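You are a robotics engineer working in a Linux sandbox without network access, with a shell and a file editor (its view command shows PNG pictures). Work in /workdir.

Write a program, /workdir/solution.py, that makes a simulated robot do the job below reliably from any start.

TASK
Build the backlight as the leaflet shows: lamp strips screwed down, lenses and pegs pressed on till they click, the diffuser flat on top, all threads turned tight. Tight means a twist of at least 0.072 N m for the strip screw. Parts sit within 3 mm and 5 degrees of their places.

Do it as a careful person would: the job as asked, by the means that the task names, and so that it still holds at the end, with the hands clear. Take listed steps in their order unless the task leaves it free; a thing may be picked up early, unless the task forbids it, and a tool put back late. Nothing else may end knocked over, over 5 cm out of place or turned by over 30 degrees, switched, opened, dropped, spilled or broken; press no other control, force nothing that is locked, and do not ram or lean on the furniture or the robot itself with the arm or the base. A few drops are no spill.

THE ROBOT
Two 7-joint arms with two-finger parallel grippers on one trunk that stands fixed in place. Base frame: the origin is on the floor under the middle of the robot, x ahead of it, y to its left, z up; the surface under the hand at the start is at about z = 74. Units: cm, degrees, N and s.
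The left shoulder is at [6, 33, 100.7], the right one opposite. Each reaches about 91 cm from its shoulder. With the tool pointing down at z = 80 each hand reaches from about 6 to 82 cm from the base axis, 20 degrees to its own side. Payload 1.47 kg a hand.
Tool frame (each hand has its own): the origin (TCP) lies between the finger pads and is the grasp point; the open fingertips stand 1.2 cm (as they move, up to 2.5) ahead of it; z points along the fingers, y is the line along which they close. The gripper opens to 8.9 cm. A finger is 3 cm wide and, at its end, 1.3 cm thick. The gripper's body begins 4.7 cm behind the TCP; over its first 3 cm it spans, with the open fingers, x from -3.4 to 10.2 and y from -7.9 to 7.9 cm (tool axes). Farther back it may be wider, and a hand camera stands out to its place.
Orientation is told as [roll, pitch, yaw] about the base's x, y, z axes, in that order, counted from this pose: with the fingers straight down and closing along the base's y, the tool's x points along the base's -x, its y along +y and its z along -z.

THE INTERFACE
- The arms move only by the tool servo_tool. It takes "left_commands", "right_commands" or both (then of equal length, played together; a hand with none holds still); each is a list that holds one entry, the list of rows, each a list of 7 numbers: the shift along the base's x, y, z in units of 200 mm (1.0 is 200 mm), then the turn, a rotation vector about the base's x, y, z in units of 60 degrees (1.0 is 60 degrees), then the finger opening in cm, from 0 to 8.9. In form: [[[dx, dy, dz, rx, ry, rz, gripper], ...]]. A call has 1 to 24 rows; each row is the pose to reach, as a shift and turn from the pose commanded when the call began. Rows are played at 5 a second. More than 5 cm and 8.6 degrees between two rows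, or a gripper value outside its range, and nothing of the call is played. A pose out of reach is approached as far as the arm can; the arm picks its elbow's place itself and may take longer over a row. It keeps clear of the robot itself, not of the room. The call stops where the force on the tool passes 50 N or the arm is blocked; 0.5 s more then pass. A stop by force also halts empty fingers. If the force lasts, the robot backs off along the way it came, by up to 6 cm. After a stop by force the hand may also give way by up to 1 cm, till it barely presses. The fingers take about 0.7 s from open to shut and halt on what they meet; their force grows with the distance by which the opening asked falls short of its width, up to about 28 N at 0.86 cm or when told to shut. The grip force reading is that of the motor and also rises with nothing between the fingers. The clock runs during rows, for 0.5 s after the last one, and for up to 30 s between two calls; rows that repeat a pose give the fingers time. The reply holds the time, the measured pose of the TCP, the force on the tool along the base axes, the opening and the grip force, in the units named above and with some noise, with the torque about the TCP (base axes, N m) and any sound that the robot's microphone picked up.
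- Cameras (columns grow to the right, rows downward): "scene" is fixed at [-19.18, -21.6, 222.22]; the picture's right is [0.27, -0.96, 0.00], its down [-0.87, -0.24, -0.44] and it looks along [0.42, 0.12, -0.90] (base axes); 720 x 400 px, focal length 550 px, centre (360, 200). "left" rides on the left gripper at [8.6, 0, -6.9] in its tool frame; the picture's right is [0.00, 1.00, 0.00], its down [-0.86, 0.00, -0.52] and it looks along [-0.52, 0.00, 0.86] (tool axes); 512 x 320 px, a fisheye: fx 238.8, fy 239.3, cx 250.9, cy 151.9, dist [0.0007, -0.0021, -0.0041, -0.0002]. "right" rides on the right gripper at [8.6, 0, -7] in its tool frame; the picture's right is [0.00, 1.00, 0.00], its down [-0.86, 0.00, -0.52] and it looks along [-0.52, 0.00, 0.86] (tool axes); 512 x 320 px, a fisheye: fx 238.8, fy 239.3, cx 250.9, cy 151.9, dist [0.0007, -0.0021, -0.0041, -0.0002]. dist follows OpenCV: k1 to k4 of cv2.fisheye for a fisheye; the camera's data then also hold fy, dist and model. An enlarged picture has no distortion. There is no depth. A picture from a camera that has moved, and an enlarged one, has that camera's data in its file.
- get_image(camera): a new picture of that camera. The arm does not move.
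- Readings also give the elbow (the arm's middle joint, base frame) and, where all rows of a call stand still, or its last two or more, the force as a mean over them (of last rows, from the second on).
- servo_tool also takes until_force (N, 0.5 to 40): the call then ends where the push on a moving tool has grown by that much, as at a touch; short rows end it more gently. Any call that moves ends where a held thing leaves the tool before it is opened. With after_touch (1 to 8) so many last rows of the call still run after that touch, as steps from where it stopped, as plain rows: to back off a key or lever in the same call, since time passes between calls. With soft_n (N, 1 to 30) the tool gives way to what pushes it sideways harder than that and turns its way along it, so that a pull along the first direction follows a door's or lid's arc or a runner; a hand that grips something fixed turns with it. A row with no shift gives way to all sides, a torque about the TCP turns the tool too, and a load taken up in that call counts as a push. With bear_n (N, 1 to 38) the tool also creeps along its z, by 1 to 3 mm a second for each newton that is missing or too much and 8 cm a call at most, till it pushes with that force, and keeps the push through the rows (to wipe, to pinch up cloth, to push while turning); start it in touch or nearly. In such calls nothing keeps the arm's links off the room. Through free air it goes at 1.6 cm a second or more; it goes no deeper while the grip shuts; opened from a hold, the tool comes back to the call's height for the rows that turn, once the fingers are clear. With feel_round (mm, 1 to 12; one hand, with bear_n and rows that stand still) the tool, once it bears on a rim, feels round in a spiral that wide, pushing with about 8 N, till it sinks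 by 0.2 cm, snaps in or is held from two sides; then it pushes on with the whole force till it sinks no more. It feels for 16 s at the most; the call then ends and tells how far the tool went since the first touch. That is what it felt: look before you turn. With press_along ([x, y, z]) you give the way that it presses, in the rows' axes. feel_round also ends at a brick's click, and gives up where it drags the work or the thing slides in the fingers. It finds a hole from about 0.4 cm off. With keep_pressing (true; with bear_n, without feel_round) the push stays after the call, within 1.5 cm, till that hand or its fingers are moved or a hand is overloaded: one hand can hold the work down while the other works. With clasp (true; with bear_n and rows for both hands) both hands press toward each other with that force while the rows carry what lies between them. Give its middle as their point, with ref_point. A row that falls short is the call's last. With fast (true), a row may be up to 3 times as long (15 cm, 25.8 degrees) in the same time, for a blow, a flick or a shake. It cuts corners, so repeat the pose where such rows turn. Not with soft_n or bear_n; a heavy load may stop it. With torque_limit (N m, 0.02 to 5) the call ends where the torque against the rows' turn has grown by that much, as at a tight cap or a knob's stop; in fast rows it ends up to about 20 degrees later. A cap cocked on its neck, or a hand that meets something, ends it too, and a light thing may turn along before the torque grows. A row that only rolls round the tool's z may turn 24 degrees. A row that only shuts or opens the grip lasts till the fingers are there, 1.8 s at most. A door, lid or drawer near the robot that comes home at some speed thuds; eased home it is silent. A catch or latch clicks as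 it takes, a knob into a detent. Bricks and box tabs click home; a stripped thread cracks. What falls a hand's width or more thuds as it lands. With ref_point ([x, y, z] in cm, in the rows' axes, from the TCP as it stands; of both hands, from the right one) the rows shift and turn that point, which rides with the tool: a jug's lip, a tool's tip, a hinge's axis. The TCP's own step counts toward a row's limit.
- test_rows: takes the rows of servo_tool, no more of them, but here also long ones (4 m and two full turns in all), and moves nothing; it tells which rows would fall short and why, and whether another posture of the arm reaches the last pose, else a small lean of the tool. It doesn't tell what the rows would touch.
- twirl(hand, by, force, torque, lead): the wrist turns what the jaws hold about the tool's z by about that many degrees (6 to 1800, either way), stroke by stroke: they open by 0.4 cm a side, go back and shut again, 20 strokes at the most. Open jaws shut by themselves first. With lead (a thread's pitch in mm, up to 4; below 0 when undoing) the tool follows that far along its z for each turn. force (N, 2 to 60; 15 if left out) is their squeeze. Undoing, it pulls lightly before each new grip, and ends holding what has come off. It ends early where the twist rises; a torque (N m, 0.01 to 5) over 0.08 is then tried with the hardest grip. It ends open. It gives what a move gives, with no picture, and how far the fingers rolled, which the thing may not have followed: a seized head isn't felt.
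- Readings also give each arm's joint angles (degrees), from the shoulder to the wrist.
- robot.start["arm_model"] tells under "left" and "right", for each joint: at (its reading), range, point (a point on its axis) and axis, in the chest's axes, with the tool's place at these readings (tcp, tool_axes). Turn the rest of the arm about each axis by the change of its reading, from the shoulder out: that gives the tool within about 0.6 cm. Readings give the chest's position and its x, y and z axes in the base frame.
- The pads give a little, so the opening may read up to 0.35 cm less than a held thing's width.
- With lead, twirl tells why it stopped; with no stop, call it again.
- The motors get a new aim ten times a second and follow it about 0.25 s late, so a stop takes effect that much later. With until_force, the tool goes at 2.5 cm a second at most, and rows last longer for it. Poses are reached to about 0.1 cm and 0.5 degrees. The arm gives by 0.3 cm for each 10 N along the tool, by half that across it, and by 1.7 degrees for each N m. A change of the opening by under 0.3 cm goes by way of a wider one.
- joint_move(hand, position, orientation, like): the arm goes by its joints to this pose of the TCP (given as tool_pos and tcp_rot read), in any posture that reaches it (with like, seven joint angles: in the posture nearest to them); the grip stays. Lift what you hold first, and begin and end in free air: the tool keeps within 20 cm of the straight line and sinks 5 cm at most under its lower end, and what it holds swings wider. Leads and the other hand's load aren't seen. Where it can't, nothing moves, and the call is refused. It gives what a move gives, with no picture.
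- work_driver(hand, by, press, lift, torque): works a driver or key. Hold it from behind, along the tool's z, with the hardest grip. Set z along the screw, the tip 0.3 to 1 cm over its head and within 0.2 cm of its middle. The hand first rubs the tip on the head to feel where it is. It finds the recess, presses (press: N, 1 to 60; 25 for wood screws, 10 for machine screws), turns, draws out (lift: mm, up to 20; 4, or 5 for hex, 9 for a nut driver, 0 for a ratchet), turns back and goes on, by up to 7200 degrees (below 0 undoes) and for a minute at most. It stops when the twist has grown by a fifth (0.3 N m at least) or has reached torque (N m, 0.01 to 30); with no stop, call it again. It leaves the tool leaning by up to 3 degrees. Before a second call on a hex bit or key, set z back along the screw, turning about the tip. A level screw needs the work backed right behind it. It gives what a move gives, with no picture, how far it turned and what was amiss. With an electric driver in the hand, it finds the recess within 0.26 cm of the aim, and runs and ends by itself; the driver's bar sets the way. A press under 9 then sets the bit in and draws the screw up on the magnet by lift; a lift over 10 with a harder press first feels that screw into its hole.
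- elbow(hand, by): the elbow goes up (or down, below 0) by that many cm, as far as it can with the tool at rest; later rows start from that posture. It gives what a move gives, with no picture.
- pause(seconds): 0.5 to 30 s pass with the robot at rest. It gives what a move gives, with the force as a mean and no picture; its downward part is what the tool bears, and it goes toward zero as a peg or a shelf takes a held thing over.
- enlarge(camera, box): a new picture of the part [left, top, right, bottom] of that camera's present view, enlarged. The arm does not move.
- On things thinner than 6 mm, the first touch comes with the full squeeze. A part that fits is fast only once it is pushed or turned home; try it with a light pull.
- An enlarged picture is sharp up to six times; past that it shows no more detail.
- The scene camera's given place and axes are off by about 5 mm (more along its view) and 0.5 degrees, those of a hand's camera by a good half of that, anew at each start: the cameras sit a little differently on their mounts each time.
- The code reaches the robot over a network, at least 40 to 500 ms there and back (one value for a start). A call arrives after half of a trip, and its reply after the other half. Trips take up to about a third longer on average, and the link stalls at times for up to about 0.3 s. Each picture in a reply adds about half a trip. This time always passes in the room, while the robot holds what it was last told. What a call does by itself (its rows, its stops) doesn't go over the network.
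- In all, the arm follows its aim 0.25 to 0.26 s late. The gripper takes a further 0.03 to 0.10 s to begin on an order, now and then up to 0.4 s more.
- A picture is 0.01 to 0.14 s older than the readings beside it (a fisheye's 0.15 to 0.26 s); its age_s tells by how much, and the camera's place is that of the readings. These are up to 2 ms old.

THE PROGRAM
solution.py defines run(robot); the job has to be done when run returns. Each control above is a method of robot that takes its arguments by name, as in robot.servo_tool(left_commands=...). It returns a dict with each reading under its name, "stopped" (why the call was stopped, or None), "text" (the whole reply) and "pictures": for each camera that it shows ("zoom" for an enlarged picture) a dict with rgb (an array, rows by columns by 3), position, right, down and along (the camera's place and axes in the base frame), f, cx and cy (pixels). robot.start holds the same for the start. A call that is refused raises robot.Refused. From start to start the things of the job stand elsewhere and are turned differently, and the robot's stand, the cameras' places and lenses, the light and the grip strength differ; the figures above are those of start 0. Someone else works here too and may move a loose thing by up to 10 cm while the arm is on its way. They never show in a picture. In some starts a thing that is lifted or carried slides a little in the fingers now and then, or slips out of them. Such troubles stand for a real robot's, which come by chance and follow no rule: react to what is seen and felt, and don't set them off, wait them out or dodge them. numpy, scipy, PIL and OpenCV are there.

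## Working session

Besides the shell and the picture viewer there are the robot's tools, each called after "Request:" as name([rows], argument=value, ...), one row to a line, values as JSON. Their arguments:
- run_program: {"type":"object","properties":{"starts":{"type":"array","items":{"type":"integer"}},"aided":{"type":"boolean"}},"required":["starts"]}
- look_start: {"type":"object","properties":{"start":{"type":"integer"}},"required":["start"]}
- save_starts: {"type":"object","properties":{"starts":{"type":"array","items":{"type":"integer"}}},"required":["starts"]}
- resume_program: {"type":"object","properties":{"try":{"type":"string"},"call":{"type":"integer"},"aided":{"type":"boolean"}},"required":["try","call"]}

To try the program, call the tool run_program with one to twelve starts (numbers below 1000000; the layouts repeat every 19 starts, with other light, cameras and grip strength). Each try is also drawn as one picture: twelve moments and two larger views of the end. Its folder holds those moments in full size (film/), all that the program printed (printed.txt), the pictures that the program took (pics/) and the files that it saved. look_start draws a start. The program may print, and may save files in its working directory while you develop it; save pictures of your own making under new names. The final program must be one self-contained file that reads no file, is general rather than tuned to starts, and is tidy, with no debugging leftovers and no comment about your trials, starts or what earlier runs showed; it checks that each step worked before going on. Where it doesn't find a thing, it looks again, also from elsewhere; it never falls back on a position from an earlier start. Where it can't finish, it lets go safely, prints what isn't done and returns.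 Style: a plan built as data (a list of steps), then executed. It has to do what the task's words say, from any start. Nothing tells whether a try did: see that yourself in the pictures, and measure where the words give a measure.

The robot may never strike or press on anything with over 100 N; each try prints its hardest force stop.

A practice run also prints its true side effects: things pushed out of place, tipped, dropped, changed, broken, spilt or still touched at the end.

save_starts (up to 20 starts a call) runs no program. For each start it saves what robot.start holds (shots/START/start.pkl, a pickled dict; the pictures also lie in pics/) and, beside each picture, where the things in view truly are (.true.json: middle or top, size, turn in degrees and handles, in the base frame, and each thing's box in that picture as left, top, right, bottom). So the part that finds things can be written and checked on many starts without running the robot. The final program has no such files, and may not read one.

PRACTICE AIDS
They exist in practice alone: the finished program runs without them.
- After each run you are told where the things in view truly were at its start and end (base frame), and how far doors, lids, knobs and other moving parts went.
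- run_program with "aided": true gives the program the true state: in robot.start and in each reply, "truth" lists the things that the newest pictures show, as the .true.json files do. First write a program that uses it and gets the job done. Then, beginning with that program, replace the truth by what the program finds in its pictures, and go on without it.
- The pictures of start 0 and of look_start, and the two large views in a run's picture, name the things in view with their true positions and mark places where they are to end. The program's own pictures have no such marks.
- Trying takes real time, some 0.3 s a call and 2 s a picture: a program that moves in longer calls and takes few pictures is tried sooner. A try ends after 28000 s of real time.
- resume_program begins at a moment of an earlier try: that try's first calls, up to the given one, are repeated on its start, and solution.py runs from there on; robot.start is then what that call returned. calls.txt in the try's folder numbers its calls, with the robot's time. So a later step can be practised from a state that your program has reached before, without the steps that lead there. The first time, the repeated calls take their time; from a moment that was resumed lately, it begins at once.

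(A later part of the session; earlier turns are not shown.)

View /workdir/tmp/m.png

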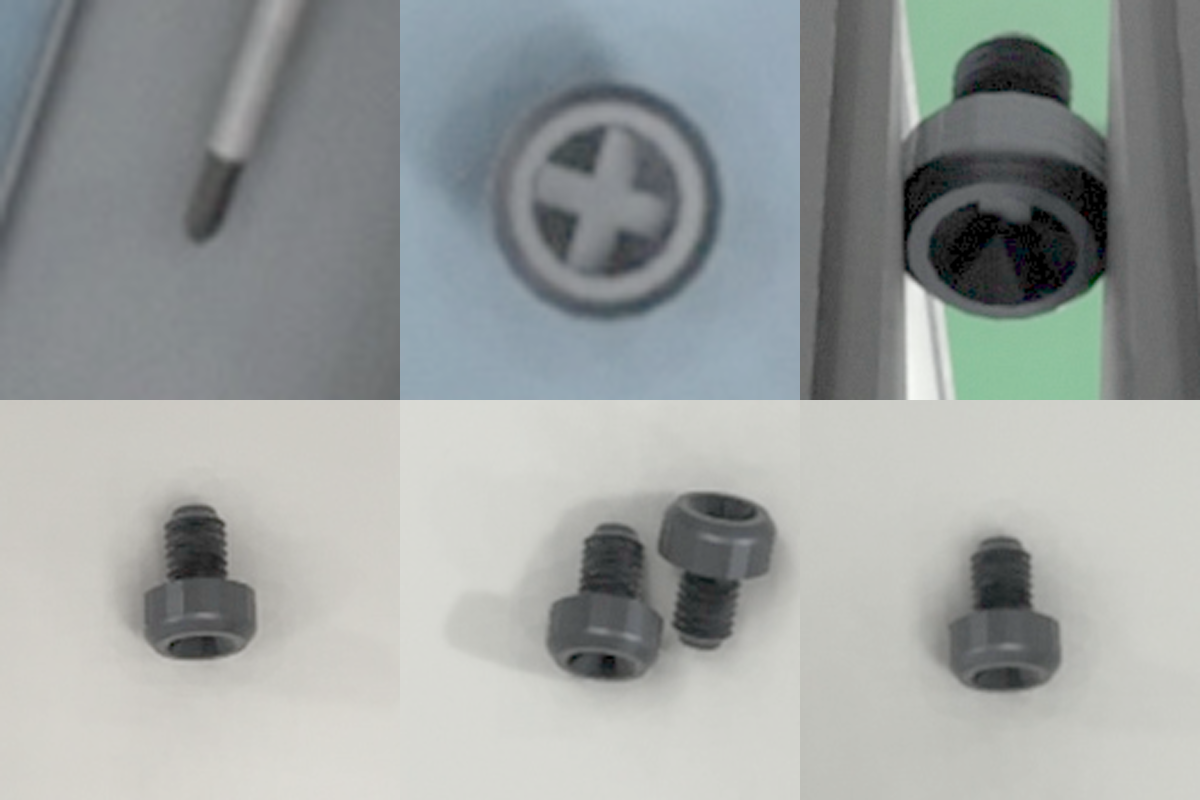

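```bash
cd /workdir && cat src/final/a_vision.py src/final/b_things.py
```

```text
"""Builds the television backlight: strips, screws, lenses, pegs and diffuser.

Things are found by fitting their edges to the hand cameras' pictures. The job is a list of steps
(see make_plan); each step checks its own result and is tried again after a mishap.
Lengths are in cm, angles in degrees and forces in N.
"""
from contextlib import suppress
from dataclasses import dataclass, field
from functools import cache
from heapq import heapify, heappop, heappush
from itertools import product

import cv2
import numpy as np
from scipy.optimize import least_squares, minimize
from scipy.spatial.transform import Rotation

X, Y, Z = np.eye(3)


class Mishap(Exception):
    """A step did not go as it should."""


class Stuck(Mishap):
    """The thing in the fingers holds fast."""


def check(condition, trouble):
    if not condition:
        raise Mishap(trouble)


# ---------------------------------------------------------------- geometry

def unit(v):
    return v / np.linalg.norm(v, axis=-1, keepdims=True)


def wrap(angle, near=0.0):
    """The same angle, within half a turn of `near`."""
    return near + (angle - near + 180) % 360 - 180


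def heading(angle):
    angle = np.radians(angle)
    return np.stack([np.cos(angle), np.sin(angle), 0 * angle], axis=-1)


def bearing(v):
    return np.degrees(np.arctan2(v[1], v[0]))


def apart(a, b):
    """Distance as seen from above."""
    return np.linalg.norm(np.asarray(a)[..., :2] - np.asarray(b)[..., :2], axis=-1)


def turn(vector):
    return Rotation.from_rotvec(vector, degrees=True).as_matrix()


class Frame:
    """A place and three axes (the columns of `axes`)."""

    def __init__(self, at=(0, 0, 0), axes=np.eye(3)):
        self.at, self.axes = np.array(at, float), axes

    def __call__(self, points):
        return self.at + np.asarray(points) @ self.axes.T

    def __matmul__(self, other):
        return Frame(self(other.at), self.axes @ other.axes)

    def local(self, points):
        return (np.asarray(points) - self.at) @ self.axes

    def inverse(self):
        return Frame(self.local([0, 0, 0]), self.axes.T)

    def moved(self, shift=(0, 0, 0), rotation=(0, 0, 0)):
        return Frame(self.at + shift, turn(rotation) @ self.axes)

    @property
    def yaw(self):
        return bearing(self.axes[:, 0])

    @property
    def tilt(self):
        return float(np.degrees(np.arccos(np.clip(self.axes[2, 2], -1, 1))))


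# ---------------------------------------------------------------- shapes

class Shape:
    def likeness(self, view, frame):
        return view.match(self, frame)


class Drawing(Shape):
    """Fixed edges: straight pieces, and level circles given as (x, y, z, radius)."""

    def __init__(self, lines=(), circles=(), pitch=0.5):
        points, tangents = [], []
        for a, b in np.array(lines, float):
            count = int(np.ceil(np.linalg.norm(b - a) / pitch))
            points += list(a + np.outer((np.arange(count) + 0.5) / count, b - a))
            tangents += [unit(b - a)] * count
        for *centre, radius in circles:
            points += [centre + radius * heading(a) for a in range(0, 360, 15)]
            tangents += [heading(a + 90) for a in range(0, 360, 15)]
        self.points, self.tangents = np.array(points), np.array(tangents)

    def edges(self, eye):
        return self.points, self.tangents


class Turned(Shape):
    """A body of revolution about z, given by its profile of (radius, height) from the bottom up."""

    def __init__(self, profile):
        self.r, self.h = np.array(profile, float).T

    def edges(self, eye, count=48):
        """Points and tangents of the rims and outlines that show from `eye`."""
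        r, h, dr, dh = self.r, self.h, np.diff(self.r), np.diff(self.h)
        toward, distance = bearing(eye), apart(eye, [0, 0])
        angles = np.arange(count) * 360 / count
        spokes = heading(toward + angles)
        limit = dh * r[:-1] + dr * (eye[2] - h[:-1])
        facing = np.outer(dh * distance, np.cos(np.radians(angles))) > limit[:, None]
        bends = abs(np.diff(np.degrees(np.arctan2(dh, dr))))
        points, tangents = [], []
        for i in range(1, len(r) - 1):
            smooth = 1 < bends[i - 1] < 40  # such a rim shows only as an outline
            shown = facing[i - 1] ^ facing[i] if smooth else facing[i - 1] | facing[i]
            shown &= np.arange(count) % round(r.max() / r[i]) == 0
            points += list(spokes[shown] * r[i] + Z * h[i])
            tangents += list(np.cross(Z, spokes[shown]))
        for i in np.flatnonzero(abs(limit) < abs(dh * distance)):
            graze = np.degrees(np.arccos(limit[i] / (dh[i] * distance)))
            foreshortened = np.hypot(dr[i], dh[i]) * distance / np.linalg.norm(eye)
            pieces = round(foreshortened * count / (2 * np.pi * r.max()))
            for spoke in heading(toward + graze), heading(toward - graze):
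                for share in (np.arange(pieces) + 0.5) / max(pieces, 1):
                    points.append(spoke * (r[i] + share * dr[i]) + Z * (h[i] + share * dh[i]))
                    tangents.append(unit(spoke * dr[i] + Z * dh[i]))
        points, tangents = np.array(points), np.array(tangents)
        rays = points + unit(eye - points) * np.linspace(0.03, 3, 60)[:, None, None]
        body = np.interp(rays[..., 2], h + np.arange(len(h)) * 1e-6, r, 0, 0)
        clear = (apart(rays, [0, 0]) > body - 0.02).all(axis=0) & (abs(tangents @ unit(eye)) < 0.9)
        return points[clear], tangents[clear]


class Rod(Turned):
    """A body of revolution about x."""

    SPINDLE = Frame(axes=turn(Y * 90))

    def edges(self, eye):
        return tuple(map(self.SPINDLE, super().edges(self.SPINDLE.local(eye))))


class Block:
    """A solid that reaches up to `top`, over these ranges of its frame's x and y."""

    def __init__(self, frame, x, y, top):
        self.top = frame @ Frame([np.mean(x), np.mean(y), top])
        self.half = np.array([np.ptp(x), np.ptp(y)]) / 2

    def is_under(self, point):
        return (abs(self.top.local(point)[:2]) < self.half).all()

    def gap(self, points):
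        """How far these points are from it; below zero within it."""
        x, y, z = np.moveaxis(self.top.local(points), -1, 0)
        beyond = np.array([abs(x) - self.half[0], abs(y) - self.half[1], z])
        return np.linalg.norm(beyond.clip(0), axis=0) + beyond.max(axis=0).clip(None, 0)


def walls(frame, x, y, thickness, top):
    sides = [((end, end + step), y) for end, step in zip(x, (thickness, -thickness))]
    sides += [(x, (end, end + step)) for end, step in zip(y, (thickness, -thickness))]
    return [Block(frame, *side, top) for side in sides]


def chain(corners, z):
    return [((*a, z), (*b, z)) for a, b in zip(corners, corners[1:])]


def rectangle(x, y, z):
    return chain([(x[0], y[0]), (x[1], y[0]), (x[1], y[1]), (x[0], y[1]), (x[0], y[0])], z)


def span(half):
    return -half, half


# ---------------------------------------------------------------- pictures

def sample(image, pixels):
    flat = np.reshape(pixels, (-1, pixels.shape[-2], 2)).astype(np.float32)
    values = cv2.remap(image, flat[..., 0], flat[..., 1], cv2.INTER_LINEAR)
    return values.reshape(*pixels.shape[:-1], -1)


class View:
    """A picture and its camera; `fix` (a shift and a turn) corrects how the camera is mounted."""

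    FAINT = 0.03  # an edge with this contrast counts half

    def __init__(self, picture, fix=np.zeros(6)):
        self.picture, self.rgb, self.tensors = picture, picture["rgb"], {}
        axes = np.c_[picture["right"], picture["down"], picture["along"]]
        self.camera = Frame(picture["position"], axes) @ Frame(fix[:3], turn(fix[3:]))

    def project(self, points):
        p, seen = self.picture, self.camera.local(points)
        if p.get("model") == "fisheye":
            off_axis = apart(seen, [0, 0]) + 1e-9
            angle = np.arctan2(off_axis, seen[..., 2])
            scale = angle * np.polyval([*p["dist"][::-1], 1], angle ** 2) / off_axis
            return seen[..., :2] * scale[..., None] * [p["f"], p["fy"]] + [p["cx"], p["cy"]]
        return seen[..., :2] / np.maximum(seen[..., 2:], 0.1) * p["f"] + [p["cx"], p["cy"]]

    def cast(self, pixels, z):
        """The points at height z that these pixels of an undistorted picture show."""
        p = self.picture
        flat = (np.asarray(pixels, float) - [p["cx"], p["cy"]]) / p["f"]
        rays = np.concatenate([flat, np.ones_like(flat[..., :1])], axis=-1) @ self.camera.axes.T
        return self.camera.at + rays * (z - self.camera.at[2]) / rays[..., 2:]

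    def scale(self, point):
        """Pixels per cm at this point."""
        return self.picture["f"] / np.linalg.norm(point - self.camera.at)

    def shows(self, points, margin=0):
        pixels, size = self.project(points), np.array(self.rgb.shape[1::-1])
        return ((pixels > margin) & (pixels < size - 1 - margin)).all(axis=-1)

    def colour(self, points):
        """The logarithms of red and of blue to green, and of green itself, at these points."""
        red, green, blue = np.log(np.median(sample(self.rgb, self.project(points)), axis=0) + 10)
        return np.array([red - green, blue - green, green])

    def from_above(self, centre, size, grain):
        """The square round `centre` as a camera at the same place would see it, looking down."""
        eye, count = self.camera.at, int(size / grain)
        cx, cy = (count - 1) / 2 + (eye - centre)[:2] * [1, -1] / grain
        flat = View(dict(rgb=None, position=eye, right=X, down=-Y, along=-Z,
                         f=(eye[2] - centre[2]) / grain, cx=cx, cy=cy))
        ground = flat.cast(np.mgrid[:count, :count].T, centre[2])
        blur = max(0.3, 0.4 * grain * self.scale(centre))
        flat.rgb = sample(cv2.GaussianBlur(self.rgb, (0, 0), blur), self.project(ground))
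        return flat

    def tensor(self, blur):
        """For each pixel: the edge's doubled direction (two numbers) and its squared contrast."""
        if blur not in self.tensors:
            shade = cv2.GaussianBlur(np.log(self.rgb.astype(np.float32) + 20), (0, 0), blur)
            gx, gy = (cv2.Sobel(shade, -1, *d) * (0.31 * blur) for d in ((1, 0), (0, 1)))
            parts = gx * gx - gy * gy, 2 * gx * gy, gx * gx + gy * gy
            self.tensors[blur] = np.dstack([part.mean(axis=2) for part in parts]).astype("f")
        return self.tensors[blur]

    def trace(self, points, tangents):
        """Where these edges lie in the picture, and the doubled directions of their normals."""
        pixels = self.project(points)
        dx, dy = unit(self.project(points + 0.01 * tangents) - pixels).T
        return pixels, np.c_[dy * dy - dx * dx, -2 * dx * dy]

    def contrast(self, points, tangents, blur):
        """How strong an edge the picture has along each of these edges."""
        pixels, normals = self.trace(points, tangents)
        found = sample(self.tensor(blur), pixels)
        return np.sqrt(np.abs(found[:, 2] + (found[:, :2] * normals).sum(axis=1)) / 2)

    def match(self, shape, frame):
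        """From 0 (chance) to 1: how well the picture's edges run along those of the shape."""
        points, tangents = shape.edges(frame.local(self.camera.at))
        shown = self.shows(frame(points))
        if shown.mean() < 0.3:
            return 0.0
        pixels, normals = self.trace(frame(points[shown]), tangents[shown] @ frame.axes.T)
        found = sample(self.tensor(1.5), pixels)
        return np.mean((found[:, :2] * normals).sum(axis=1) / (found[:, 2] + self.FAINT ** 2))


def search(view, shape, postures, centre, size, grain, least):
    """Where in the square round `centre` the shape may be: (match, frame), the best first."""
    outlines = [shape.edges(Frame(centre, axes).local(view.camera.at)) for axes in postures]
    reach = int(max(np.linalg.norm(points, axis=1).max() for points, _ in outlines) / grain) + 4
    flat = view.from_above(centre, size + 2 * reach * grain, grain)
    tensor = flat.tensor(1.0)
    directions = tensor[..., :2] / (tensor[..., 2:] + np.float32(View.FAINT ** 2))
    maps = []
    for axes, (points, tangents) in zip(postures, outlines):
        pixels, normals = flat.trace(centre + points @ axes.T, tangents @ axes.T)
        columns, rows = np.rint(pixels - flat.project(centre) + reach).astype(int).T
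        stencil = np.zeros((2 * reach + 1, 2 * reach + 1, 2), np.float32)
        np.add.at(stencil, (rows.clip(0, 2 * reach), columns.clip(0, 2 * reach)), normals)
        maps.append(cv2.matchTemplate(directions, stencil / len(points), cv2.TM_CCORR))
    best, which = np.max(maps, axis=0), np.argmax(maps, axis=0)
    peaks = np.argwhere((best >= cv2.dilate(best, np.ones((7, 7)))) & (best > least))
    found = [(best[row, column],
              Frame(flat.cast([column + reach, row + reach], centre[2]),
                    postures[which[row, column]])) for row, column in peaks]
    return sorted(found, key=lambda item: -item[0])


def refine(views, shape, frame, shifts=(X, Y), turns=(), blurs=(4.0, 2.0, 1.2)):
    """Moves the frame along `shifts` and about `turns` till the shape's edges fit the views."""
    for blur in blurs:
        outlines = [shape.edges(frame.local(view.camera.at)) for view in views]
        step = blur / min(view.scale(frame.at) for view in views)
        lever = np.radians(np.linalg.norm(outlines[0][0], axis=1).max())
        basis = step * np.array([[*s, 0, 0, 0] for s in shifts]
                                + [[0, 0, 0, *(t / lever)] for t in turns])

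        def misfit(amounts):
            trial = frame.moved(*np.split(amounts @ basis, 2))
            edges = [view.contrast(trial(points), tangents @ trial.axes.T, blur)
                     for view, (points, tangents) in zip(views, outlines)]
            return 1e-3 * amounts @ amounts - np.mean([np.log(e + 0.03).mean() for e in edges])

        simplex = np.vstack([np.zeros(len(basis)), 0.7 * np.eye(len(basis))])
        options = dict(initial_simplex=simplex, xatol=0.04, fatol=1.0)
        best = minimize(misfit, simplex[0], method="Nelder-Mead", options=options).x
        frame = frame.moved(*np.split(best @ basis, 2))
    return frame

# ---------------------------------------------------------------- the things of the job

# The pan's frame lies on the middle of its floor; x runs toward the strips' connectors.
PAN_HALF, PAN_WALL = (18.05, 11.3), 1.3
PAN_FLOOR = 0.88  # above the table
PAN_RIM, PAN_GUIDES = 2.32, 3.2  # above the floor
LANES = (4.5, -4.5)
LEDS = (-10.0, -3.6, 3.6, 10.0)
PINS = (-13.2, 12.0)
PEG_HOLES = (-12.5, -4.5, 4.5, 12.5)
PAN_HOLES = [(0, y, 0) for y in LANES] + [(x, 0, 0) for x in PEG_HOLES]
STRIP_WIDTH, STRIP_TOP, LED_TOP = 1.8, 0.2, 0.46
STRIP_SPANS = span(14.5), span(STRIP_WIDTH / 2)
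CONNECTOR, CONNECTOR_WIDTH = Frame([13.75, 0, 0.12]), 1.5  # where fingertips take it
DIFFUSER_HALF, DIFFUSER_THICKNESS = (17.45, 10.7), 0.2


def rim_piece(x, y):
    """The top of the pan's wall at one corner, up to the notches in the sides next to it."""
    outer, inner = PAN_HALF, np.subtract(PAN_HALF, PAN_WALL)
    corners = [(2.5, inner[1]), inner, (inner[0], 2.5), (outer[0], 2.5), outer, (2.5, outer[1])]
    return chain(np.multiply(corners + corners[:1] * (y < 0), [x, y]).tolist(), PAN_RIM)


PAN = Drawing([line for x in (1, -1) for y in (1, -1) for line in rim_piece(x, y)])
HOLE = Drawing(circles=[(0, 0, 0, 0.25)])
MIDDLE_HOLES = Drawing(circles=[(x, 0, 0, 0.25) for x in PEG_HOLES[1:3]])
LED = Drawing(circles=[(0, 0, 0, 0.36)])
# The frames of a strip and of the diffuser lie on the middles of their upper faces.
STRIP = Drawing(rectangle(*STRIP_SPANS, 0), [(x, 0, 0, 0.25) for x in (0, *PINS)]
                + [(x, 0, LED_TOP - STRIP_TOP, 0.36) for x in LEDS])
DIFFUSER = Drawing(rectangle(*map(span, DIFFUSER_HALF), 0))


class Screwdriver(Rod):
    """Its frame lies in its handle; x runs toward its tip. The handle's ends are orange."""

    def likeness(self, view, frame):
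        ends = [frame(X * end + 0.5 * heading(np.arange(0, 360, 30))) for end in (2.3, -5.9)]
        redness = min(view.colour(end)[0] for end in ends)
        return view.match(self, frame) - 3 * max(0, 0.25 - redness)


DRIVER_WIDTH, DRIVER_TIP = 3.2, Frame(X * 13.7)
DRIVER = Screwdriver([(0, -6.9), (0.9, -6.8), (1.45, -6.2), (1.65, -5.3), (1.6, -1.5), (1.3, 1),
                      (1.35, 3), (1, 3.6), (0.29, 3.6), (0.29, 12.6), (0.08, 13.7), (0, 13.7)])
# Its shaft, the shaft's end and the blades at its tip, as the camera of the hand sees them.
BIT = Drawing([line for side in (Y, -Y) for line in [(0.29 * side, 0.29 * side - 3 * Z)] + 4 * [
    (0.25 * side + [0.15, 0, -1.15], 0.06 * side + [0.28, 0, -1.15]),
    (0.27 * side + 0.03 * X, 0.06 * side + 0.05 * X),
    (0.05 * side + 0.08 * X, 0.01 * side + 0.27 * X)]], pitch=0.15)

# The strips come on a mat with a rim, two rails and a holder; a tray of cables lies beyond it.
# The mat's frame lies on the table under its middle; x runs away from the robot.
MAT_SPANS, TRAY_SPANS = (span(16), span(11.35)), ((19.8, 45), (-20.2, 11.9))
RAILS = [((x - 0.45, x + 0.45), (4.4, 10.65), 1.6) for x in span(7.07)]
HOLDER = (2.45, 13.8), (-4.5, 2.55), 1.4
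HOLDER_HOLES = [(x, y, 1.4) for x in (4, 8, 12.5) for y in (-3, 1)]
CRADLE = Frame([-3.6, -8.25, 1.8])  # where the screwdriver lies
DRIVER_ROOM = [((-10.3, 0.2), (-9.4, -7.6), 2.9), ((-9.5, -0.4), (-10.1, -6.9), 3.6),
               ((-9.6, -2.4), (-10.6, -6.4), 1.3), ((0, 10.4), (-8.9, -8.1), 2.4)]
CABLES = (21.8, 45), (-19.5, 11), 1.0
TABLE_SPANS = (-20.3, 50), (-130, 15.5)
MAT = Drawing(rectangle(span(15.9), span(11.2), 0.6) + rectangle(*HOLDER),
              [(*hole, 0.25) for hole in HOLDER_HOLES])


def mat_surfaces(mat):
    """What parts may lie on, on the mat and near it."""
    return [Block(mat, *block) for block in (HOLDER, *RAILS)] + [
        block for spans in (MAT_SPANS, TRAY_SPANS)
        for block in (Block(mat, *spans, 0.4), *walls(mat, *spans, 0.5, 0.8))]


def mat_clutter(mat, point):
    """The screwdriver, the cables, and the leaflet's slope, as near to the point as it may be."""
    leaflet = mat @ Frame(X * max(19, mat.local(point)[0] + 2.5), turn(Y * -55))
    blocks = [Block(mat, *block) for block in (*DRIVER_ROOM, CABLES)]
    return [*blocks, Block(leaflet, (0, 40), (-75, -21.5), 0)]


def spun(first, last, step):
    return [turn(Z * angle) for angle in np.arange(first, last, step)]


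UPRIGHT, INVERTED = [np.eye(3)], [turn(X * 180)]
LEANING = [axes @ turn(Y * 20) for axes in spun(0, 360, 45)]


class Part(Turned):
    """A sort of small part. Its frame lies on its axis, in the middle of its widest piece."""

    def __init__(self, name, profile, tint, brightness, bite, mark, mark_z, seat_z, rest=90):
        r, h = np.array(profile).T
        body = h[r == r.max()]
        super().__init__(np.c_[r, h - body.mean()])
        self.name, self.radius, self.foot = name, r.max(), body.mean()
        self.half_body, self.foot_width = np.ptp(body) / 2, 2 * r[h == 0].max()
        self.tint, self.brightness = tint, brightness  # log of red and of blue to green; green
        self.bite = bite  # how far the fingertips reach past the frame
        self.mark, self.mark_z = mark, mark_z  # what shows where it goes, and how high in the pan
        self.seat_z = seat_z + self.foot  # the height of its frame in the pan when it is home
        self.lying = [axes @ turn(Y * rest) for axes in spun(0, 360, 20)]

    def depth(self, frame):
        """How far its lowest point lies under its frame."""
        tilt = np.radians(frame.tilt)
        return (self.r * np.sin(tilt) - self.h * np.cos(tilt)).max()

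    def block(self, frame):
        """The room that it takes."""
        length = np.ptp(self.h) if not is_standing(frame) else 0
        half = span(max(self.radius, 0.7 * length))
        return Block(Frame(frame.at), half, half, self.depth(frame @ Frame(axes=INVERTED[0])))

    def likeness(self, view, frame):
        """The match of the edges, less what is wrong with the colour."""
        spots = self.radius * np.linspace(0.3, 0.85, 36)[:, None] * heading(np.arange(36) * 50)
        colour, (low, high) = view.colour(frame(spots)), np.log(np.add(self.brightness, 10))
        wrong = apart(colour, self.tint) + max(0, low - colour[2], colour[2] - high)
        return view.match(self, frame) - 3 * max(0, wrong - 0.13)


LENS = Part("lens", [(0, 0), (0.4, 0), (0.88, 0), (0.88, 0.68), (0.745, 0.86), (0, 0.86)],
            tint=(-0.09, 0.0), brightness=(70, 255), bite=0.08,
            mark=LED, mark_z=LED_TOP, seat_z=STRIP_TOP)
PEG = Part("peg", [(0, 0), (0.25, 0), (0.25, 0.6), (0.65, 0.6), (0.65, 1.5), (0.29, 1.5),
                   (0.07, 2.8), (0, 2.8)],
           tint=(0.11, -0.39), brightness=(50, 255), bite=0.25,
           mark=HOLE, mark_z=0, seat_z=-0.6)
SCREW = Part("screw", [(0, 0), (0.25, 0), (0.25, 0.65), (0.44, 0.65), (0.44, 1.0), (0.35, 1.1),
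                       (0.28, 1.1), (0, 1.1)],
             tint=(-0.02, 0.02), brightness=(0, 75), bite=0.22,
             mark=HOLE, mark_z=STRIP_TOP, seat_z=STRIP_TOP - 0.65, rest=69)


def is_upright(frame):
    return frame.tilt < 40


def is_standing(frame):
    """Upright or upside down."""
    return abs(frame.tilt - 90) > 50
```

```bash
cd /workdir && cat src/final/c_arm.py src/final/d_job.py
```

```text
# ---------------------------------------------------------------- an arm

OPEN = 8.9
FINGER_HALF_WIDTH = 1.6
FLIP = np.diag([1.0, -1.0, -1.0])


def tip_length(opening):
    """How far the fingertips stand ahead of the TCP."""
    return 5.5 * np.sqrt(1 - ((opening - 1.8) / 11) ** 2) - 3.0


@cache
def hand_points(width, play):
    """Points on the hand, in the tool's frame, as its fingers shut on a thing of this width."""
    across = np.linspace(*span(FINGER_HALF_WIDTH), 22)
    outline = [(x, up) for x in across for up in (0, 1)]
    outline += [(x, up) for x in span(FINGER_HALF_WIDTH) for up in np.r_[0.15:1.8:0.15, 2:7:0.5]]
    fingers = [(x, side * y / 2, tip_length(2) - up) for x, up in outline for side in (-1, 1)
               for y in np.linspace(width, width + play + (1.5 if up < 1 else 2.6), 4)]
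    body = [(x, y, -4.3) for x in (-3.6, 0, 3.6) for y in np.linspace(-8.8, 8.8, 13)]
    camera = [(11.2, y, z) for y in (-3, 0, 3) for z in (-4.5, -9)]
    wrist = [5 * heading(angle) - Z * z for angle in range(0, 360, 30) for z in (10, 15, 20)]
    return np.array(fingers + body + camera + wrist)


def downward(at, yaw):
    """The tool pointing down, with its camera on the side toward `yaw`."""
    return Frame(at, turn(Z * yaw) @ FLIP)


class Arm:
    """Moves one arm. A pose is x, y, z, roll, pitch and a yaw that counts the wrist's windings."""

    WRIST_RANGE = 155  # either way, with the tool pointing down

    def __init__(self, robot, side):
        self.robot, self.side, self.sign = robot, side, 1 if side == "left" else -1
        self.shoulder = np.array([6.0, 33.0 * self.sign, 100.7])
        self.fix = np.zeros(6)  # the correction of its camera's mounting
        self.grip = OPEN
        self.load = self.held = None  # the shape in the fingers, and its frame in the tool's
        self.lean = 0  # the tool's lean at which that thing can be set down
        self.clicked = False
        self.read(robot.start)
        self.eye = View(robot.get_image(camera=side)["pictures"][side])
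        self.eye.camera = self.tool.inverse() @ self.eye.camera

    def read(self, reply):
        self.reply = reply  #D
        names = "tool_pos", "tcp_rot", "joint angles", "opening", "contact_force"
        at, angles, joints, self.opening, self.force = (reply[f"{self.side}_{n}"] for n in names)
        turned = Rotation.from_euler("xyz", angles, degrees=True).as_matrix()
        self.tool = Frame(at, turned @ np.diag([-1.0, 1.0, -1.0]))
        self.pose = self.pose_of(self.tool, self.sign * joints[6])
        self.clicked |= "heard: snap" in reply["text"]

    def outward(self, point):
        return bearing(point - self.shoulder)

    def pose_of(self, tool, winding=None):
        """The wrist is wound least with the tool down, but far round with the hand lying flat."""
        roll, pitch, yaw = Rotation.from_matrix(tool.axes @ FLIP).as_euler("xyz", degrees=True)
        if winding is None:
            winding = 170 * self.sign * (abs(roll) > 30)
        return np.r_[tool.at, roll, pitch, wrap(yaw, self.outward(tool.at) + winding)]

    def margin(self, *points):
        """By how much the worst of these points lies within the reach of the upright tool."""
        distance = apart(points, self.shoulder)
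        return min(distance.min() - 23, 71 - distance.max())

    def within(self, point, nearest, farthest):
        """The point, moved into this range of distances from the shoulder."""
        distance = apart(point, self.shoulder)
        return point + heading(self.outward(point)) * (np.clip(distance, nearest, farthest) - distance)

    def can_face(self, tool):
        return abs(wrap(tool.yaw - self.outward(tool.at))) < self.WRIST_RANGE

    def rows(self, poses, grips=None):
        turns = Rotation.from_euler("xyz", np.array(poses)[:, 3:], degrees=True)
        turns = turns * Rotation.from_euler("xyz", self.pose[3:], degrees=True).inv()
        shifts = np.array(poses)[:, :3] - self.pose[:3]
        grips = grips or [self.grip] * len(poses)
        rows = np.c_[shifts / 20, turns.as_rotvec(degrees=True) / 60, grips]
        return {f"{self.side}_commands": [rows.tolist()]}

    def servo(self, poses, grips=None, **options):
        """Plays one call; tells whether it ended at the force or the torque that was asked."""
        try:
            reply = self.robot.servo_tool(**self.rows(poses, grips), **options)
        except self.robot.Refused as refusal:
            raise Mishap(f"the {self.side} arm's move was refused: {refusal}")
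        self.read(reply)
        self.say(options) if options or reply["stopped"] or "heard" in reply["text"] else None  #D
        dropped = "left the tool" in reply["text"]
        self.check_load(dropped)
        if dropped:  # the robot tells late of a loss that is known already
            return self.servo(poses, grips, **options)
        expected = "feel_round" in options and "it sank" in reply["text"]
        check(not reply["stopped"] or "asked" in reply["stopped"] or expected, reply["stopped"])
        return bool(reply["stopped"])

    def follow(self, stops, step=4.5, swing=8.0, rest=1, **options):
        """Goes through these poses; tells whether it ended early, as `options` ask."""
        while True:
            poses = [self.pose]
            for stop in stops:
                change = stop - poses[-1]
                count = max(0.5, np.linalg.norm(change[:3]) / step, abs(change[3:]).sum() / swing)
                poses += list(np.linspace(poses[-1], stop, int(np.ceil(count)) + 1)[1:])
            poses = poses[1:] + poses[-1:] * rest
            batch, stops = (poses, []) if len(poses) <= 24 else (poses[:20], poses[20:len(poses) - rest])
            if self.servo(batch, **options):
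                return True
            miss = batch[-1] - self.pose
            check(np.linalg.norm(miss[:3]) < 2 and abs(wrap(miss[3:])).max() < 20,
                  f"the {self.side} arm fell short")
            if not stops:
                return False

    def move(self, *tools, **options):
        return self.follow([self.pose_of(tool) for tool in tools], **options)

    def shift(self, vector, **options):
        return self.follow([self.pose + np.r_[vector, 0, 0, 0]], **options)

    def route(self, tool, height):
        """Up to `height` at least, across with little lean and wide of the shoulder, and down."""
        if self.load is DRIVER:
            height += max(0, (self.held @ DRIVER_TIP).at[2] - tip_length(2))
        end = self.pose_of(tool)
        start, over = self.pose.copy(), end.copy()
        top = max(start[2], end[2], height)
        start[2], over[2] = np.clip([start[2] + 6, end[2] + 6], height, top)
        first, last = (np.r_[self.within(p[:3], 25, 70), p[3], np.clip(p[4], -20, 1), p[5]]
                       for p in (start, over))
        nearest = min(32, apart([first, last], self.shoulder).mean())
        middle = (first + last) / 2
        middle[:3] = self.within(np.r_[middle[:2], top], nearest, 70)
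        stops = [start, first, middle, last, over, end]
        return [a for a, b in zip(stops, stops[1:]) if (a != b).any()] + [end]

    def travel(self, tool, height, grip=None):
        self.grip = self.grip if grip is None else grip
        self.follow(self.route(tool, height), rest=2)

    def carry(self, tool, height):
        self.follow(self.route(tool, height), step=3, rest=2)

    def reaches(self, *tools):
        """Asks the robot whether the arm can go to the first pose and on through the others."""
        stops = [self.pose, *self.route(tools[0], 0), *map(self.pose_of, tools[1:])]
        poses = [pose for a, b in zip(stops, stops[1:]) for pose in np.linspace(a, b, 4)[1:]]
        reply = self.robot.test_rows(**self.rows(poses))
        return "would fall short" not in reply["text"]

    def settle(self, tool, within=0.05):
        """Creeps onto the pose, since the joints stick a little."""
        for _ in range(6):
            miss = self.pose_of(tool) - self.pose
            if np.linalg.norm(miss * [1, 1, 1, 0.05, 0.05, 0.1]) < within:
                break
            self.follow([self.pose + 0.6 * miss], rest=0)
        log("   settled", _, self.pose_of(tool) - self.pose)  #D
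        check(np.linalg.norm(tool.at - self.tool.at) < 0.25, f"the {self.side} arm is held up")

    def point(self, tip, target):
        """Creeps till `tip`, which is given in the tool's frame, is at the target."""
        for _ in range(10):
            miss = target - self.tool(tip)
            if np.linalg.norm(miss) < 0.07:
                break
            self.shift(0.6 * miss, rest=0)
        log("   pointed", _, target - self.tool(tip))  #D

    def set_grip(self, opening):
        self.grip = opening
        self.servo([self.pose] * 3)

    def grasp(self, shape, frame, width):
        """Shuts on the thing at `frame`, which the fingers then centre."""
        self.held = self.tool.inverse() @ frame
        self.held.at[1] *= abs(self.held.at[1]) > 0.3
        self.set_grip(max(0, width - 1.2))
        log("   grasp", self.opening, width, self.held.at)  #D
        if abs(self.opening - width) > (0.4 if shape in (STRIP, DRIVER) else min(0.2, width / 2)):
            self.release(width + 1.0)
            raise Mishap("the fingers did not shut on the thing as they should")
        self.load = shape

    def lift(self):
        if self.shift(Z * 3, step=1.0, until_force=4.5):
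            self.release(self.opening + 1.0)
            raise Stuck("it does not come loose")

    def drive(self, torque):
        """Works the screwdriver for a while; tells whether the twist has come to `torque`."""
        try:
            reply = self.robot.work_driver(hand=self.side, by=2400, press=10, lift=4, torque=torque)
        except self.robot.Refused as refusal:
            raise Mishap(f"the screwdriver could not be worked: {refusal}")
        self.read(reply)
        log("   drive", torque, self.pose, self.opening, reply["stopped"], reply["time"], [l for l in reply["text"].split("\n") if not l.startswith(("left", "right", "chest", "time"))])  #D
        self.check_load()
        return "torque asked" in reply["text"]

    def check_load(self, dropped=False):
        if self.load and (dropped or self.opening < self.grip + 0.1):
            self.load = None
            raise Mishap(f"the {self.side} hand lost what it held")

    def release(self, opening):
        self.load = None
        self.set_grip(opening)

    def zoom(self, point, size):
        """An enlarged picture of about `size` cm round the point."""
        point = self.tool.local(point)
        middle, half = self.eye.project(point), max(16, size * self.eye.scale(point) / 2)
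        limits = np.tile(self.eye.rgb.shape[1::-1], 2)
        box = np.rint(np.r_[middle - half, middle + half].clip(0, limits)).astype(int)
        check((box[2:] - box[:2]).min() > 10, "the place to look at is out of sight")
        reply = self.robot.enlarge(camera=self.side, box=box.tolist())
        return View(reply["pictures"]["zoom"], self.fix)

    def peer(self, point, distance):
        """Brings the camera straight over the point, with the wrist at a comfortable place."""
        def effort(yaw):
            wrist = point - 11 * heading(yaw)
            return (max(0, abs(apart(wrist, self.shoulder) - 47) - 9) + max(0, 30 - wrist[0])
                    + abs(yaw - self.pose[5]) / 60)

        yaw = min(self.outward(point) + np.arange(-120, 121, 15), key=effort)
        axes = turn(Z * yaw) @ turn(Y * -19) @ FLIP
        tool = Frame(point + Z * distance - axes @ self.eye.camera.at, axes)
        self.travel(tool, 0, None if self.load else OPEN)

    def park(self):
        spot = self.shoulder + [24, 22 * self.sign, 0]
        self.travel(downward(spot, self.outward(spot)), 0)


# ---------------------------------------------------------------- the workplace

SURE = 0.68  # a likeness above this is seldom a mistake


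@dataclass
class Sighting:
    shape: object
    frame: Frame
    likeness: float
    blocked: list = field(default_factory=list)  # where the fingertips were kept from going


def sight(view, shape, frame, size, least, postures=UPRIGHT):
    """The shape's frame in the square round where it is expected, or None."""
    grain = 1.6 / view.scale(frame.at)
    found = search(view, shape, [axes @ frame.axes for axes in postures], frame.at, size, grain, 0.2)
    fits = [refine([view], shape, guess, turns=[Z] * (len(postures) > 1), blurs=(2.0, 1.2))
            for _, guess in found[:3]]
    best = max(fits, key=lambda fit: view.match(shape, fit), default=None)
    note("sight", [view], shape, best, frame) if size != 2.4 else None  #D
    return best if best and view.match(shape, best) > least else None


def with_slope(views, shape, frame):
    """The frame of a long thing, with its height and slope refined if that fits clearly better."""
    fits = [frame] + [refine(views, shape, frame, (X, Y, Z), [frame.axes[:, 1], Z], blurs)
                      for blurs in ((2.0, 1.2), (4.0, 2.0, 1.2))]
    return max(fits, key=lambda fit: views[-1].match(shape, fit) + 0.05 * (fit is frame))


def fit_part(views, part, frame):
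    """Refines a part's frame, either way round; leaning or upside down only if that fits better."""
    first, last = (unit(view.camera.at - frame.at) for view in (views[0], views[-1]))
    shifts = (X, Y, Z) if first @ last < 0.92 else (X, Y)
    fits = []
    for guess in frame, frame @ Frame(axes=INVERTED[0]):
        if is_standing(guess):
            plumb = Frame(guess.at, (UPRIGHT if is_upright(guess) else INVERTED)[0])
            fits.append(refine(views, part, plumb, shifts))
        if is_upright(guess):
            fits.append(refine(views, part, guess, shifts, (X, Y), (6.0, 3.0, 1.5)))
        if not is_standing(guess):
            turns = [Z, unit(np.cross(Z, guess.axes[:, 2]))][:len(views)]
            fits.append(refine(views, part, guess, shifts, turns))
    log("      fits", [(round(fit.tilt), round(np.mean([view.match(part, fit) for view in views]), 2).item()) for fit in fits]) if len(views) > 1 else None  #D
    return max(fits, key=lambda fit: np.mean([view.match(part, fit) for view in views]) - doubt(fit))


def doubt(frame):
    """By how much a part must fit better in this posture than upright."""
    return np.interp(frame.tilt, [0, 1, 7, 40, 140, 180], [0, 1, 0.08, 0.05, 0.05, 0.11])


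def identify(view, part, ground):
    """The frame of such a part near this point of the ground, however it lies, or None."""
    fits = []
    for postures in UPRIGHT, LEANING, part.lying:
        middle = ground + Z * part.depth(Frame(axes=postures[0]))
        fits += [fit_part([view], part, guess)
                 for _, guess in search(view, part, postures, middle, 3, 0.035, 0.3)[:1]]
    best = max(fits, key=lambda fit: part.likeness(view, fit) - doubt(fit), default=None)
    note("identify", [view], part, best)  #D
    return best if best and part.likeness(view, best) > 0.55 else None


def crossing(views, points):
    """Where the lines of sight through these points meet; if nearly parallel, at the first point."""
    across = [np.eye(3) - np.outer(ray, ray)
              for ray in (unit(point - view.camera.at) for view, point in zip(views, points))]
    across[0] += 0.015 * np.eye(3)
    return np.linalg.solve(sum(across), sum(a @ point for a, point in zip(across, points)))


class Bench:
    """Knows where things are, and finds them."""

    def __init__(self, robot):
        self.robot = robot
        self.left, self.right = self.arms = Arm(robot, "left"), Arm(robot, "right")
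        self.active = None
        self.table = 74.0
        self.pan = self.mat = self.cradle = None
        self.fumbles = []  # where the fingers failed to grip a long thing
        self.trouble = None  # where the last mishap happened
        self.wanted = {STRIP: len(LANES), SCREW: len(LANES), LENS: len(LANES) * len(LEDS),
                       PEG: len(PEG_HOLES)}
        self.fitted = []  # shapes, with their places in the pan
        self.sightings, self.mistaken, self.surveys = [], [], 0

    @property
    def clear_height(self):
        """The height of the TCP at which the fingers and their load pass over everything."""
        return self.table + 8.0

    def use(self, arm):
        """Sends the other arm aside, if that one was at work; with a load it stays over the table."""
        other = self.other(arm)
        if self.active is not arm and other.load:
            aside = np.r_[self.pan(X * -31 * other.sign)[:2], self.clear_height]
            other.carry(Frame(aside, other.tool.axes), self.clear_height)
        elif self.active is not arm:
            other.park()
        self.active = arm
        return arm

    def arm_for(self, *points):
        """The arm that reaches these points best; the one at work, if it does so easily."""
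        return max(self.arms, key=lambda arm: min(arm.margin(*points), 5) + (arm is self.active))

    def look_down(self, point, distance):
        """Brings the camera of an empty hand straight over the point; gives that arm."""
        arm = self.arm_for(point)
        arm = self.use(self.other(arm) if arm.load else arm)
        arm.peer(point, distance)
        return arm

    def other(self, arm):
        return self.left if arm is self.right else self.right

    def locate(self, shape, postures, first, height):
        """The frame of a large thing that lies at about this height over the table.

        After a mishap it is looked for in the pan and where that was; then from over `first`, and
        then all over the table.
        """
        lookouts = sorted(([x, y] for x in (36, 52) for y in range(-60, 61, 20)),
                          key=lambda spot: apart(spot, first))
        loose = shape not in (PAN, MAT)
        dropped = loose and self.trouble is not None
        for spot in ([self.pan.at, self.trouble] if dropped else []) + [first, *lookouts]:
            spot = np.r_[spot[:2], self.table]
            view = self.look_down(spot, 37).zoom(spot, 48)
            hits = [frame for _, frame in search(view, shape, postures, spot + Z * height, 30, 0.2, 0.25)
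                    if not self.is_fitted(shape, frame.at)]
            fits = [refine([view], shape, frame, turns=[Z], blurs=(2.0, 1.2))
                    for frame in sorted(hits[:150], key=lambda hit: -shape.likeness(view, hit))[:6]]
            best = max(fits, key=lambda fit: shape.likeness(view, fit), default=None)
            if best and loose:
                best = with_slope([view], shape, best)
            note("locate", [view], shape, best)  #D
            if best and shape.likeness(view, best) > 0.55:
                return best
        raise Mishap("it was not found")

    def marks(self):
        """The round things that show in the pan: fitted parts, and the holes that are still open."""
        parts = [(*(place + Z * shape.half_body), shape.radius)
                 for shape, place in self.fitted if shape is not STRIP]
        holes = [(*hole, 0.25) for hole in PAN_HOLES if all(apart(hole, part) > 1 for part in parts)]
        marks = Drawing(circles=parts + holes)
        marks.name = "PAN_MARKS"  #D
        return marks

    def find_pan(self):
        """Finds the pan's rim in a wide view, then the marks on its floor in a close one."""
        pan = self.locate(PAN, spun(-135, -44, 2), self.pan.at if self.pan else (42, -14), PAN_FLOOR)
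        view = self.active.zoom(pan.at, 28)
        self.pan = sight(view, self.marks(), pan, 4, 0.4, spun(-1, 1.1, 0.5)) or pan
        return view

    def find_mat(self):
        """Without it, what is in the fingers' way there has to be found by touch."""
        with suppress(Mishap):
            self.mat = self.locate(MAT, spun(-20, 21, 2), self.pan([-32, 2, 0]), 0)

    def feel_floor(self):
        """Takes the heights from a touch on the pan's floor."""
        arm = self.use(self.arm_for(self.pan.at))
        arm.travel(downward(self.pan.at + Z * 4.5, arm.outward(self.pan.at)), self.clear_height, 0)
        check(arm.shift(Z * -4, step=0.2, until_force=3), "the pan's floor was not felt")
        floor = arm.tool.at[2] - tip_length(arm.opening)
        log("floor", floor)  #D
        arm.shift(Z * 5)
        self.table, self.pan.at[2] = floor - PAN_FLOOR, floor

    def calibrate(self, arm):
        """Corrects the mounting of the arm's camera by the pan's holes, seen from several sides."""
        self.use(arm)
        seen = []
        for along, height, side in (-4, 18, 0), (-1, 9, 0), (-6, 9, 100), (-11, 9, 0), (-6, 9, -100):
            middle = self.pan([along, 0, 0])
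            arm.travel(downward(middle + Z * height, arm.outward(middle) + side), 0, OPEN)
            view = arm.zoom(middle, 17)
            for hole in PAN_HOLES:
                if view.shows(self.pan(hole), margin=30):
                    found = sight(view, HOLE, Frame(self.pan(hole)), 2.4, 0.6)
                    seen += [(view, hole, view.project(found.at))] if found else []
        check(len(seen) >= 12, f"the {arm.side} camera saw too few of the pan's holes")

        def pan_of(x):
            return self.pan.moved([x[6], x[7], 0], Z * x[8])

        def misfits(x):
            errors = [(View(view.picture, x[:6]).project(pan_of(x)(hole)) - pixel)
                      / view.scale(self.pan(hole)) / 0.02 for view, hole, pixel in seen]
            return np.r_[np.ravel(errors), x[:6] / 0.4]

        fit = least_squares(misfits, least_squares(misfits, np.zeros(9)).x, loss="cauchy")
        log("calibrated", arm.side, len(seen), fit.x, np.sort(abs(fit.fun))[[len(fit.fun) // 2, -5, -1]] * 0.02)  #D
        check(np.median(abs(fit.fun)) < 2, f"the {arm.side} camera's pictures disagree")
        arm.fix, self.pan = fit.x[:6], pan_of(fit.x)

    def surfaces(self):
        spans = [span(half) for half in PAN_HALF]
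        pan = [Block(self.pan, *spans, 0), *walls(self.pan, *spans, PAN_WALL, PAN_RIM)]
        return pan + (mat_surfaces(self.mat) if self.mat else [])

    def ground(self, point):
        """How high a thing stands there."""
        tops = [block.top.at[2] for block in self.surfaces() if block.is_under(point)]
        return max(tops, default=self.table)

    def obstacles(self, point, foot):
        """What stands round the thing at this point and rises above its foot."""
        blocks = self.surfaces() + walls(self.pan, *map(span, PAN_HALF), 0.5, PAN_GUIDES)
        blocks += [s.shape.block(s.frame) for s in self.sightings
                   if s.likeness > SURE and apart(s.frame.at, point) > 0.8]
        for shape, place in self.fitted:
            frame = self.pan @ Frame(place)
            blocks.append(Block(frame, *STRIP_SPANS, 0) if shape is STRIP else shape.block(frame))
        blocks += mat_clutter(self.mat, point) if self.mat else []
        return [block for block in blocks if block.top.at[2] > foot + 0.15
                and block.gap(point) < 4 + 6 * (block.top.at[2] - foot)]

    def is_fitted(self, shape, point):
        return any(other is shape and apart(point, self.pan(place)) < (3 if shape is STRIP else 0.8)
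                   for other, place in self.fitted)

    def is_known(self, shape, point):
        return self.is_fitted(shape, point) or any(
            s.shape is shape and apart(s.frame.at, point) < 1.3 for s in self.sightings + self.mistaken)

    def distrust(self, point):
        """Bolts beside the table and the holder's holes look like screws."""
        if not self.mat:
            return 0
        on_table = Block(self.mat, *TABLE_SPANS, 0).is_under(point)
        return 0.2 * (apart(self.mat(HOLDER_HOLES), point).min() < 0.6) if on_table else 1

    def scan(self, spot, any_posture=True):
        """Looks for loose parts round a spot of the table, in four enlarged pictures."""
        spot = np.r_[spot[:2], self.table]
        arm = self.look_down(spot, 32)
        for tile in [spot + [x, y, 0] for x in (-6.7, 6.7) for y in (-6.7, 6.7)]:
            view = arm.zoom(tile, 18)
            for part in filter(self.wanted.get, (SCREW, LENS, PEG)):
                middle = tile + Z * (0.3 + part.foot)
                postures = UPRIGHT + (INVERTED + part.lying) * any_posture
                hits = search(view, part, postures, middle, 15, part.radius / 11, 0.45)
                for _, frame in sorted(hits, key=lambda hit: -part.likeness(view, hit[1]))[:8]:
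                    if not self.is_known(part, frame.at) and part.likeness(view, frame) > 0.3:
                        self.note_sighting(view, part, frame)

    def note_sighting(self, view, part, frame):
        middle = view.cast(view.project(frame.at), self.ground(frame.at) + part.depth(frame))
        turns = [] if is_standing(frame) else [Z]
        frame = refine([view], part, Frame(middle, frame.axes), turns=turns, blurs=[1.5])
        likeness = part.likeness(view, frame) - doubt(frame) - self.distrust(frame.at)
        note("scan", [view], part, frame) if likeness > 0.5 else None  #D
        if likeness > 0.5:
            self.sightings.append(Sighting(part, frame, likeness))

    def survey(self):
        """Scans the table till all parts are seen; the next time from other places, and harder."""
        shift = [(0, 0), (-4, 8), (3, -8)][self.surveys % 3]
        self.surveys += 1
        self.sightings, self.mistaken = [], []
        for x, beside in (33, 16), (33, 40), (59, 40), (59, 16), (59, -8), (33, -8), (33, -32), (59, -32):
            self.scan(np.add([x, self.pan.at[1] + beside], shift), self.surveys > 1)
            sure = [s.shape for s in self.sightings if s.likeness > SURE]
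            if all(sure.count(part) >= self.wanted[part] for part in (SCREW, LENS, PEG)):
                break
        report(self)  #D

    def next_sighting(self, shape):
        """Of the likeliest sightings: one in the pan, where it is in the way, or the leftmost."""
        def likeliest():
            ranked = sorted((s for s in self.sightings if s.shape is shape), key=lambda s: -s.likeness)
            return [s for s in ranked[:self.wanted[shape]] if s.likeness > ranked[0].likeness - 0.3]

        if not likeliest():
            self.survey()
        check(likeliest(), "no loose one was found")
        return max(likeliest(), key=lambda s: (self.in_pan(s.frame.at), s.frame.at[1]))

    def in_pan(self, point):
        return bool((abs(self.pan.local(point)[:2]) < PAN_HALF).all())

    def forget(self, sighting):
        self.sightings = [s for s in self.sightings if s.shape is not sighting.shape
                          or apart(s.frame.at, sighting.frame.at) > 1.3]

    def give_up(self, sighting):
        """It is not looked for there again, till the next survey."""
        self.forget(sighting)
        self.mistaken.append(sighting)
```

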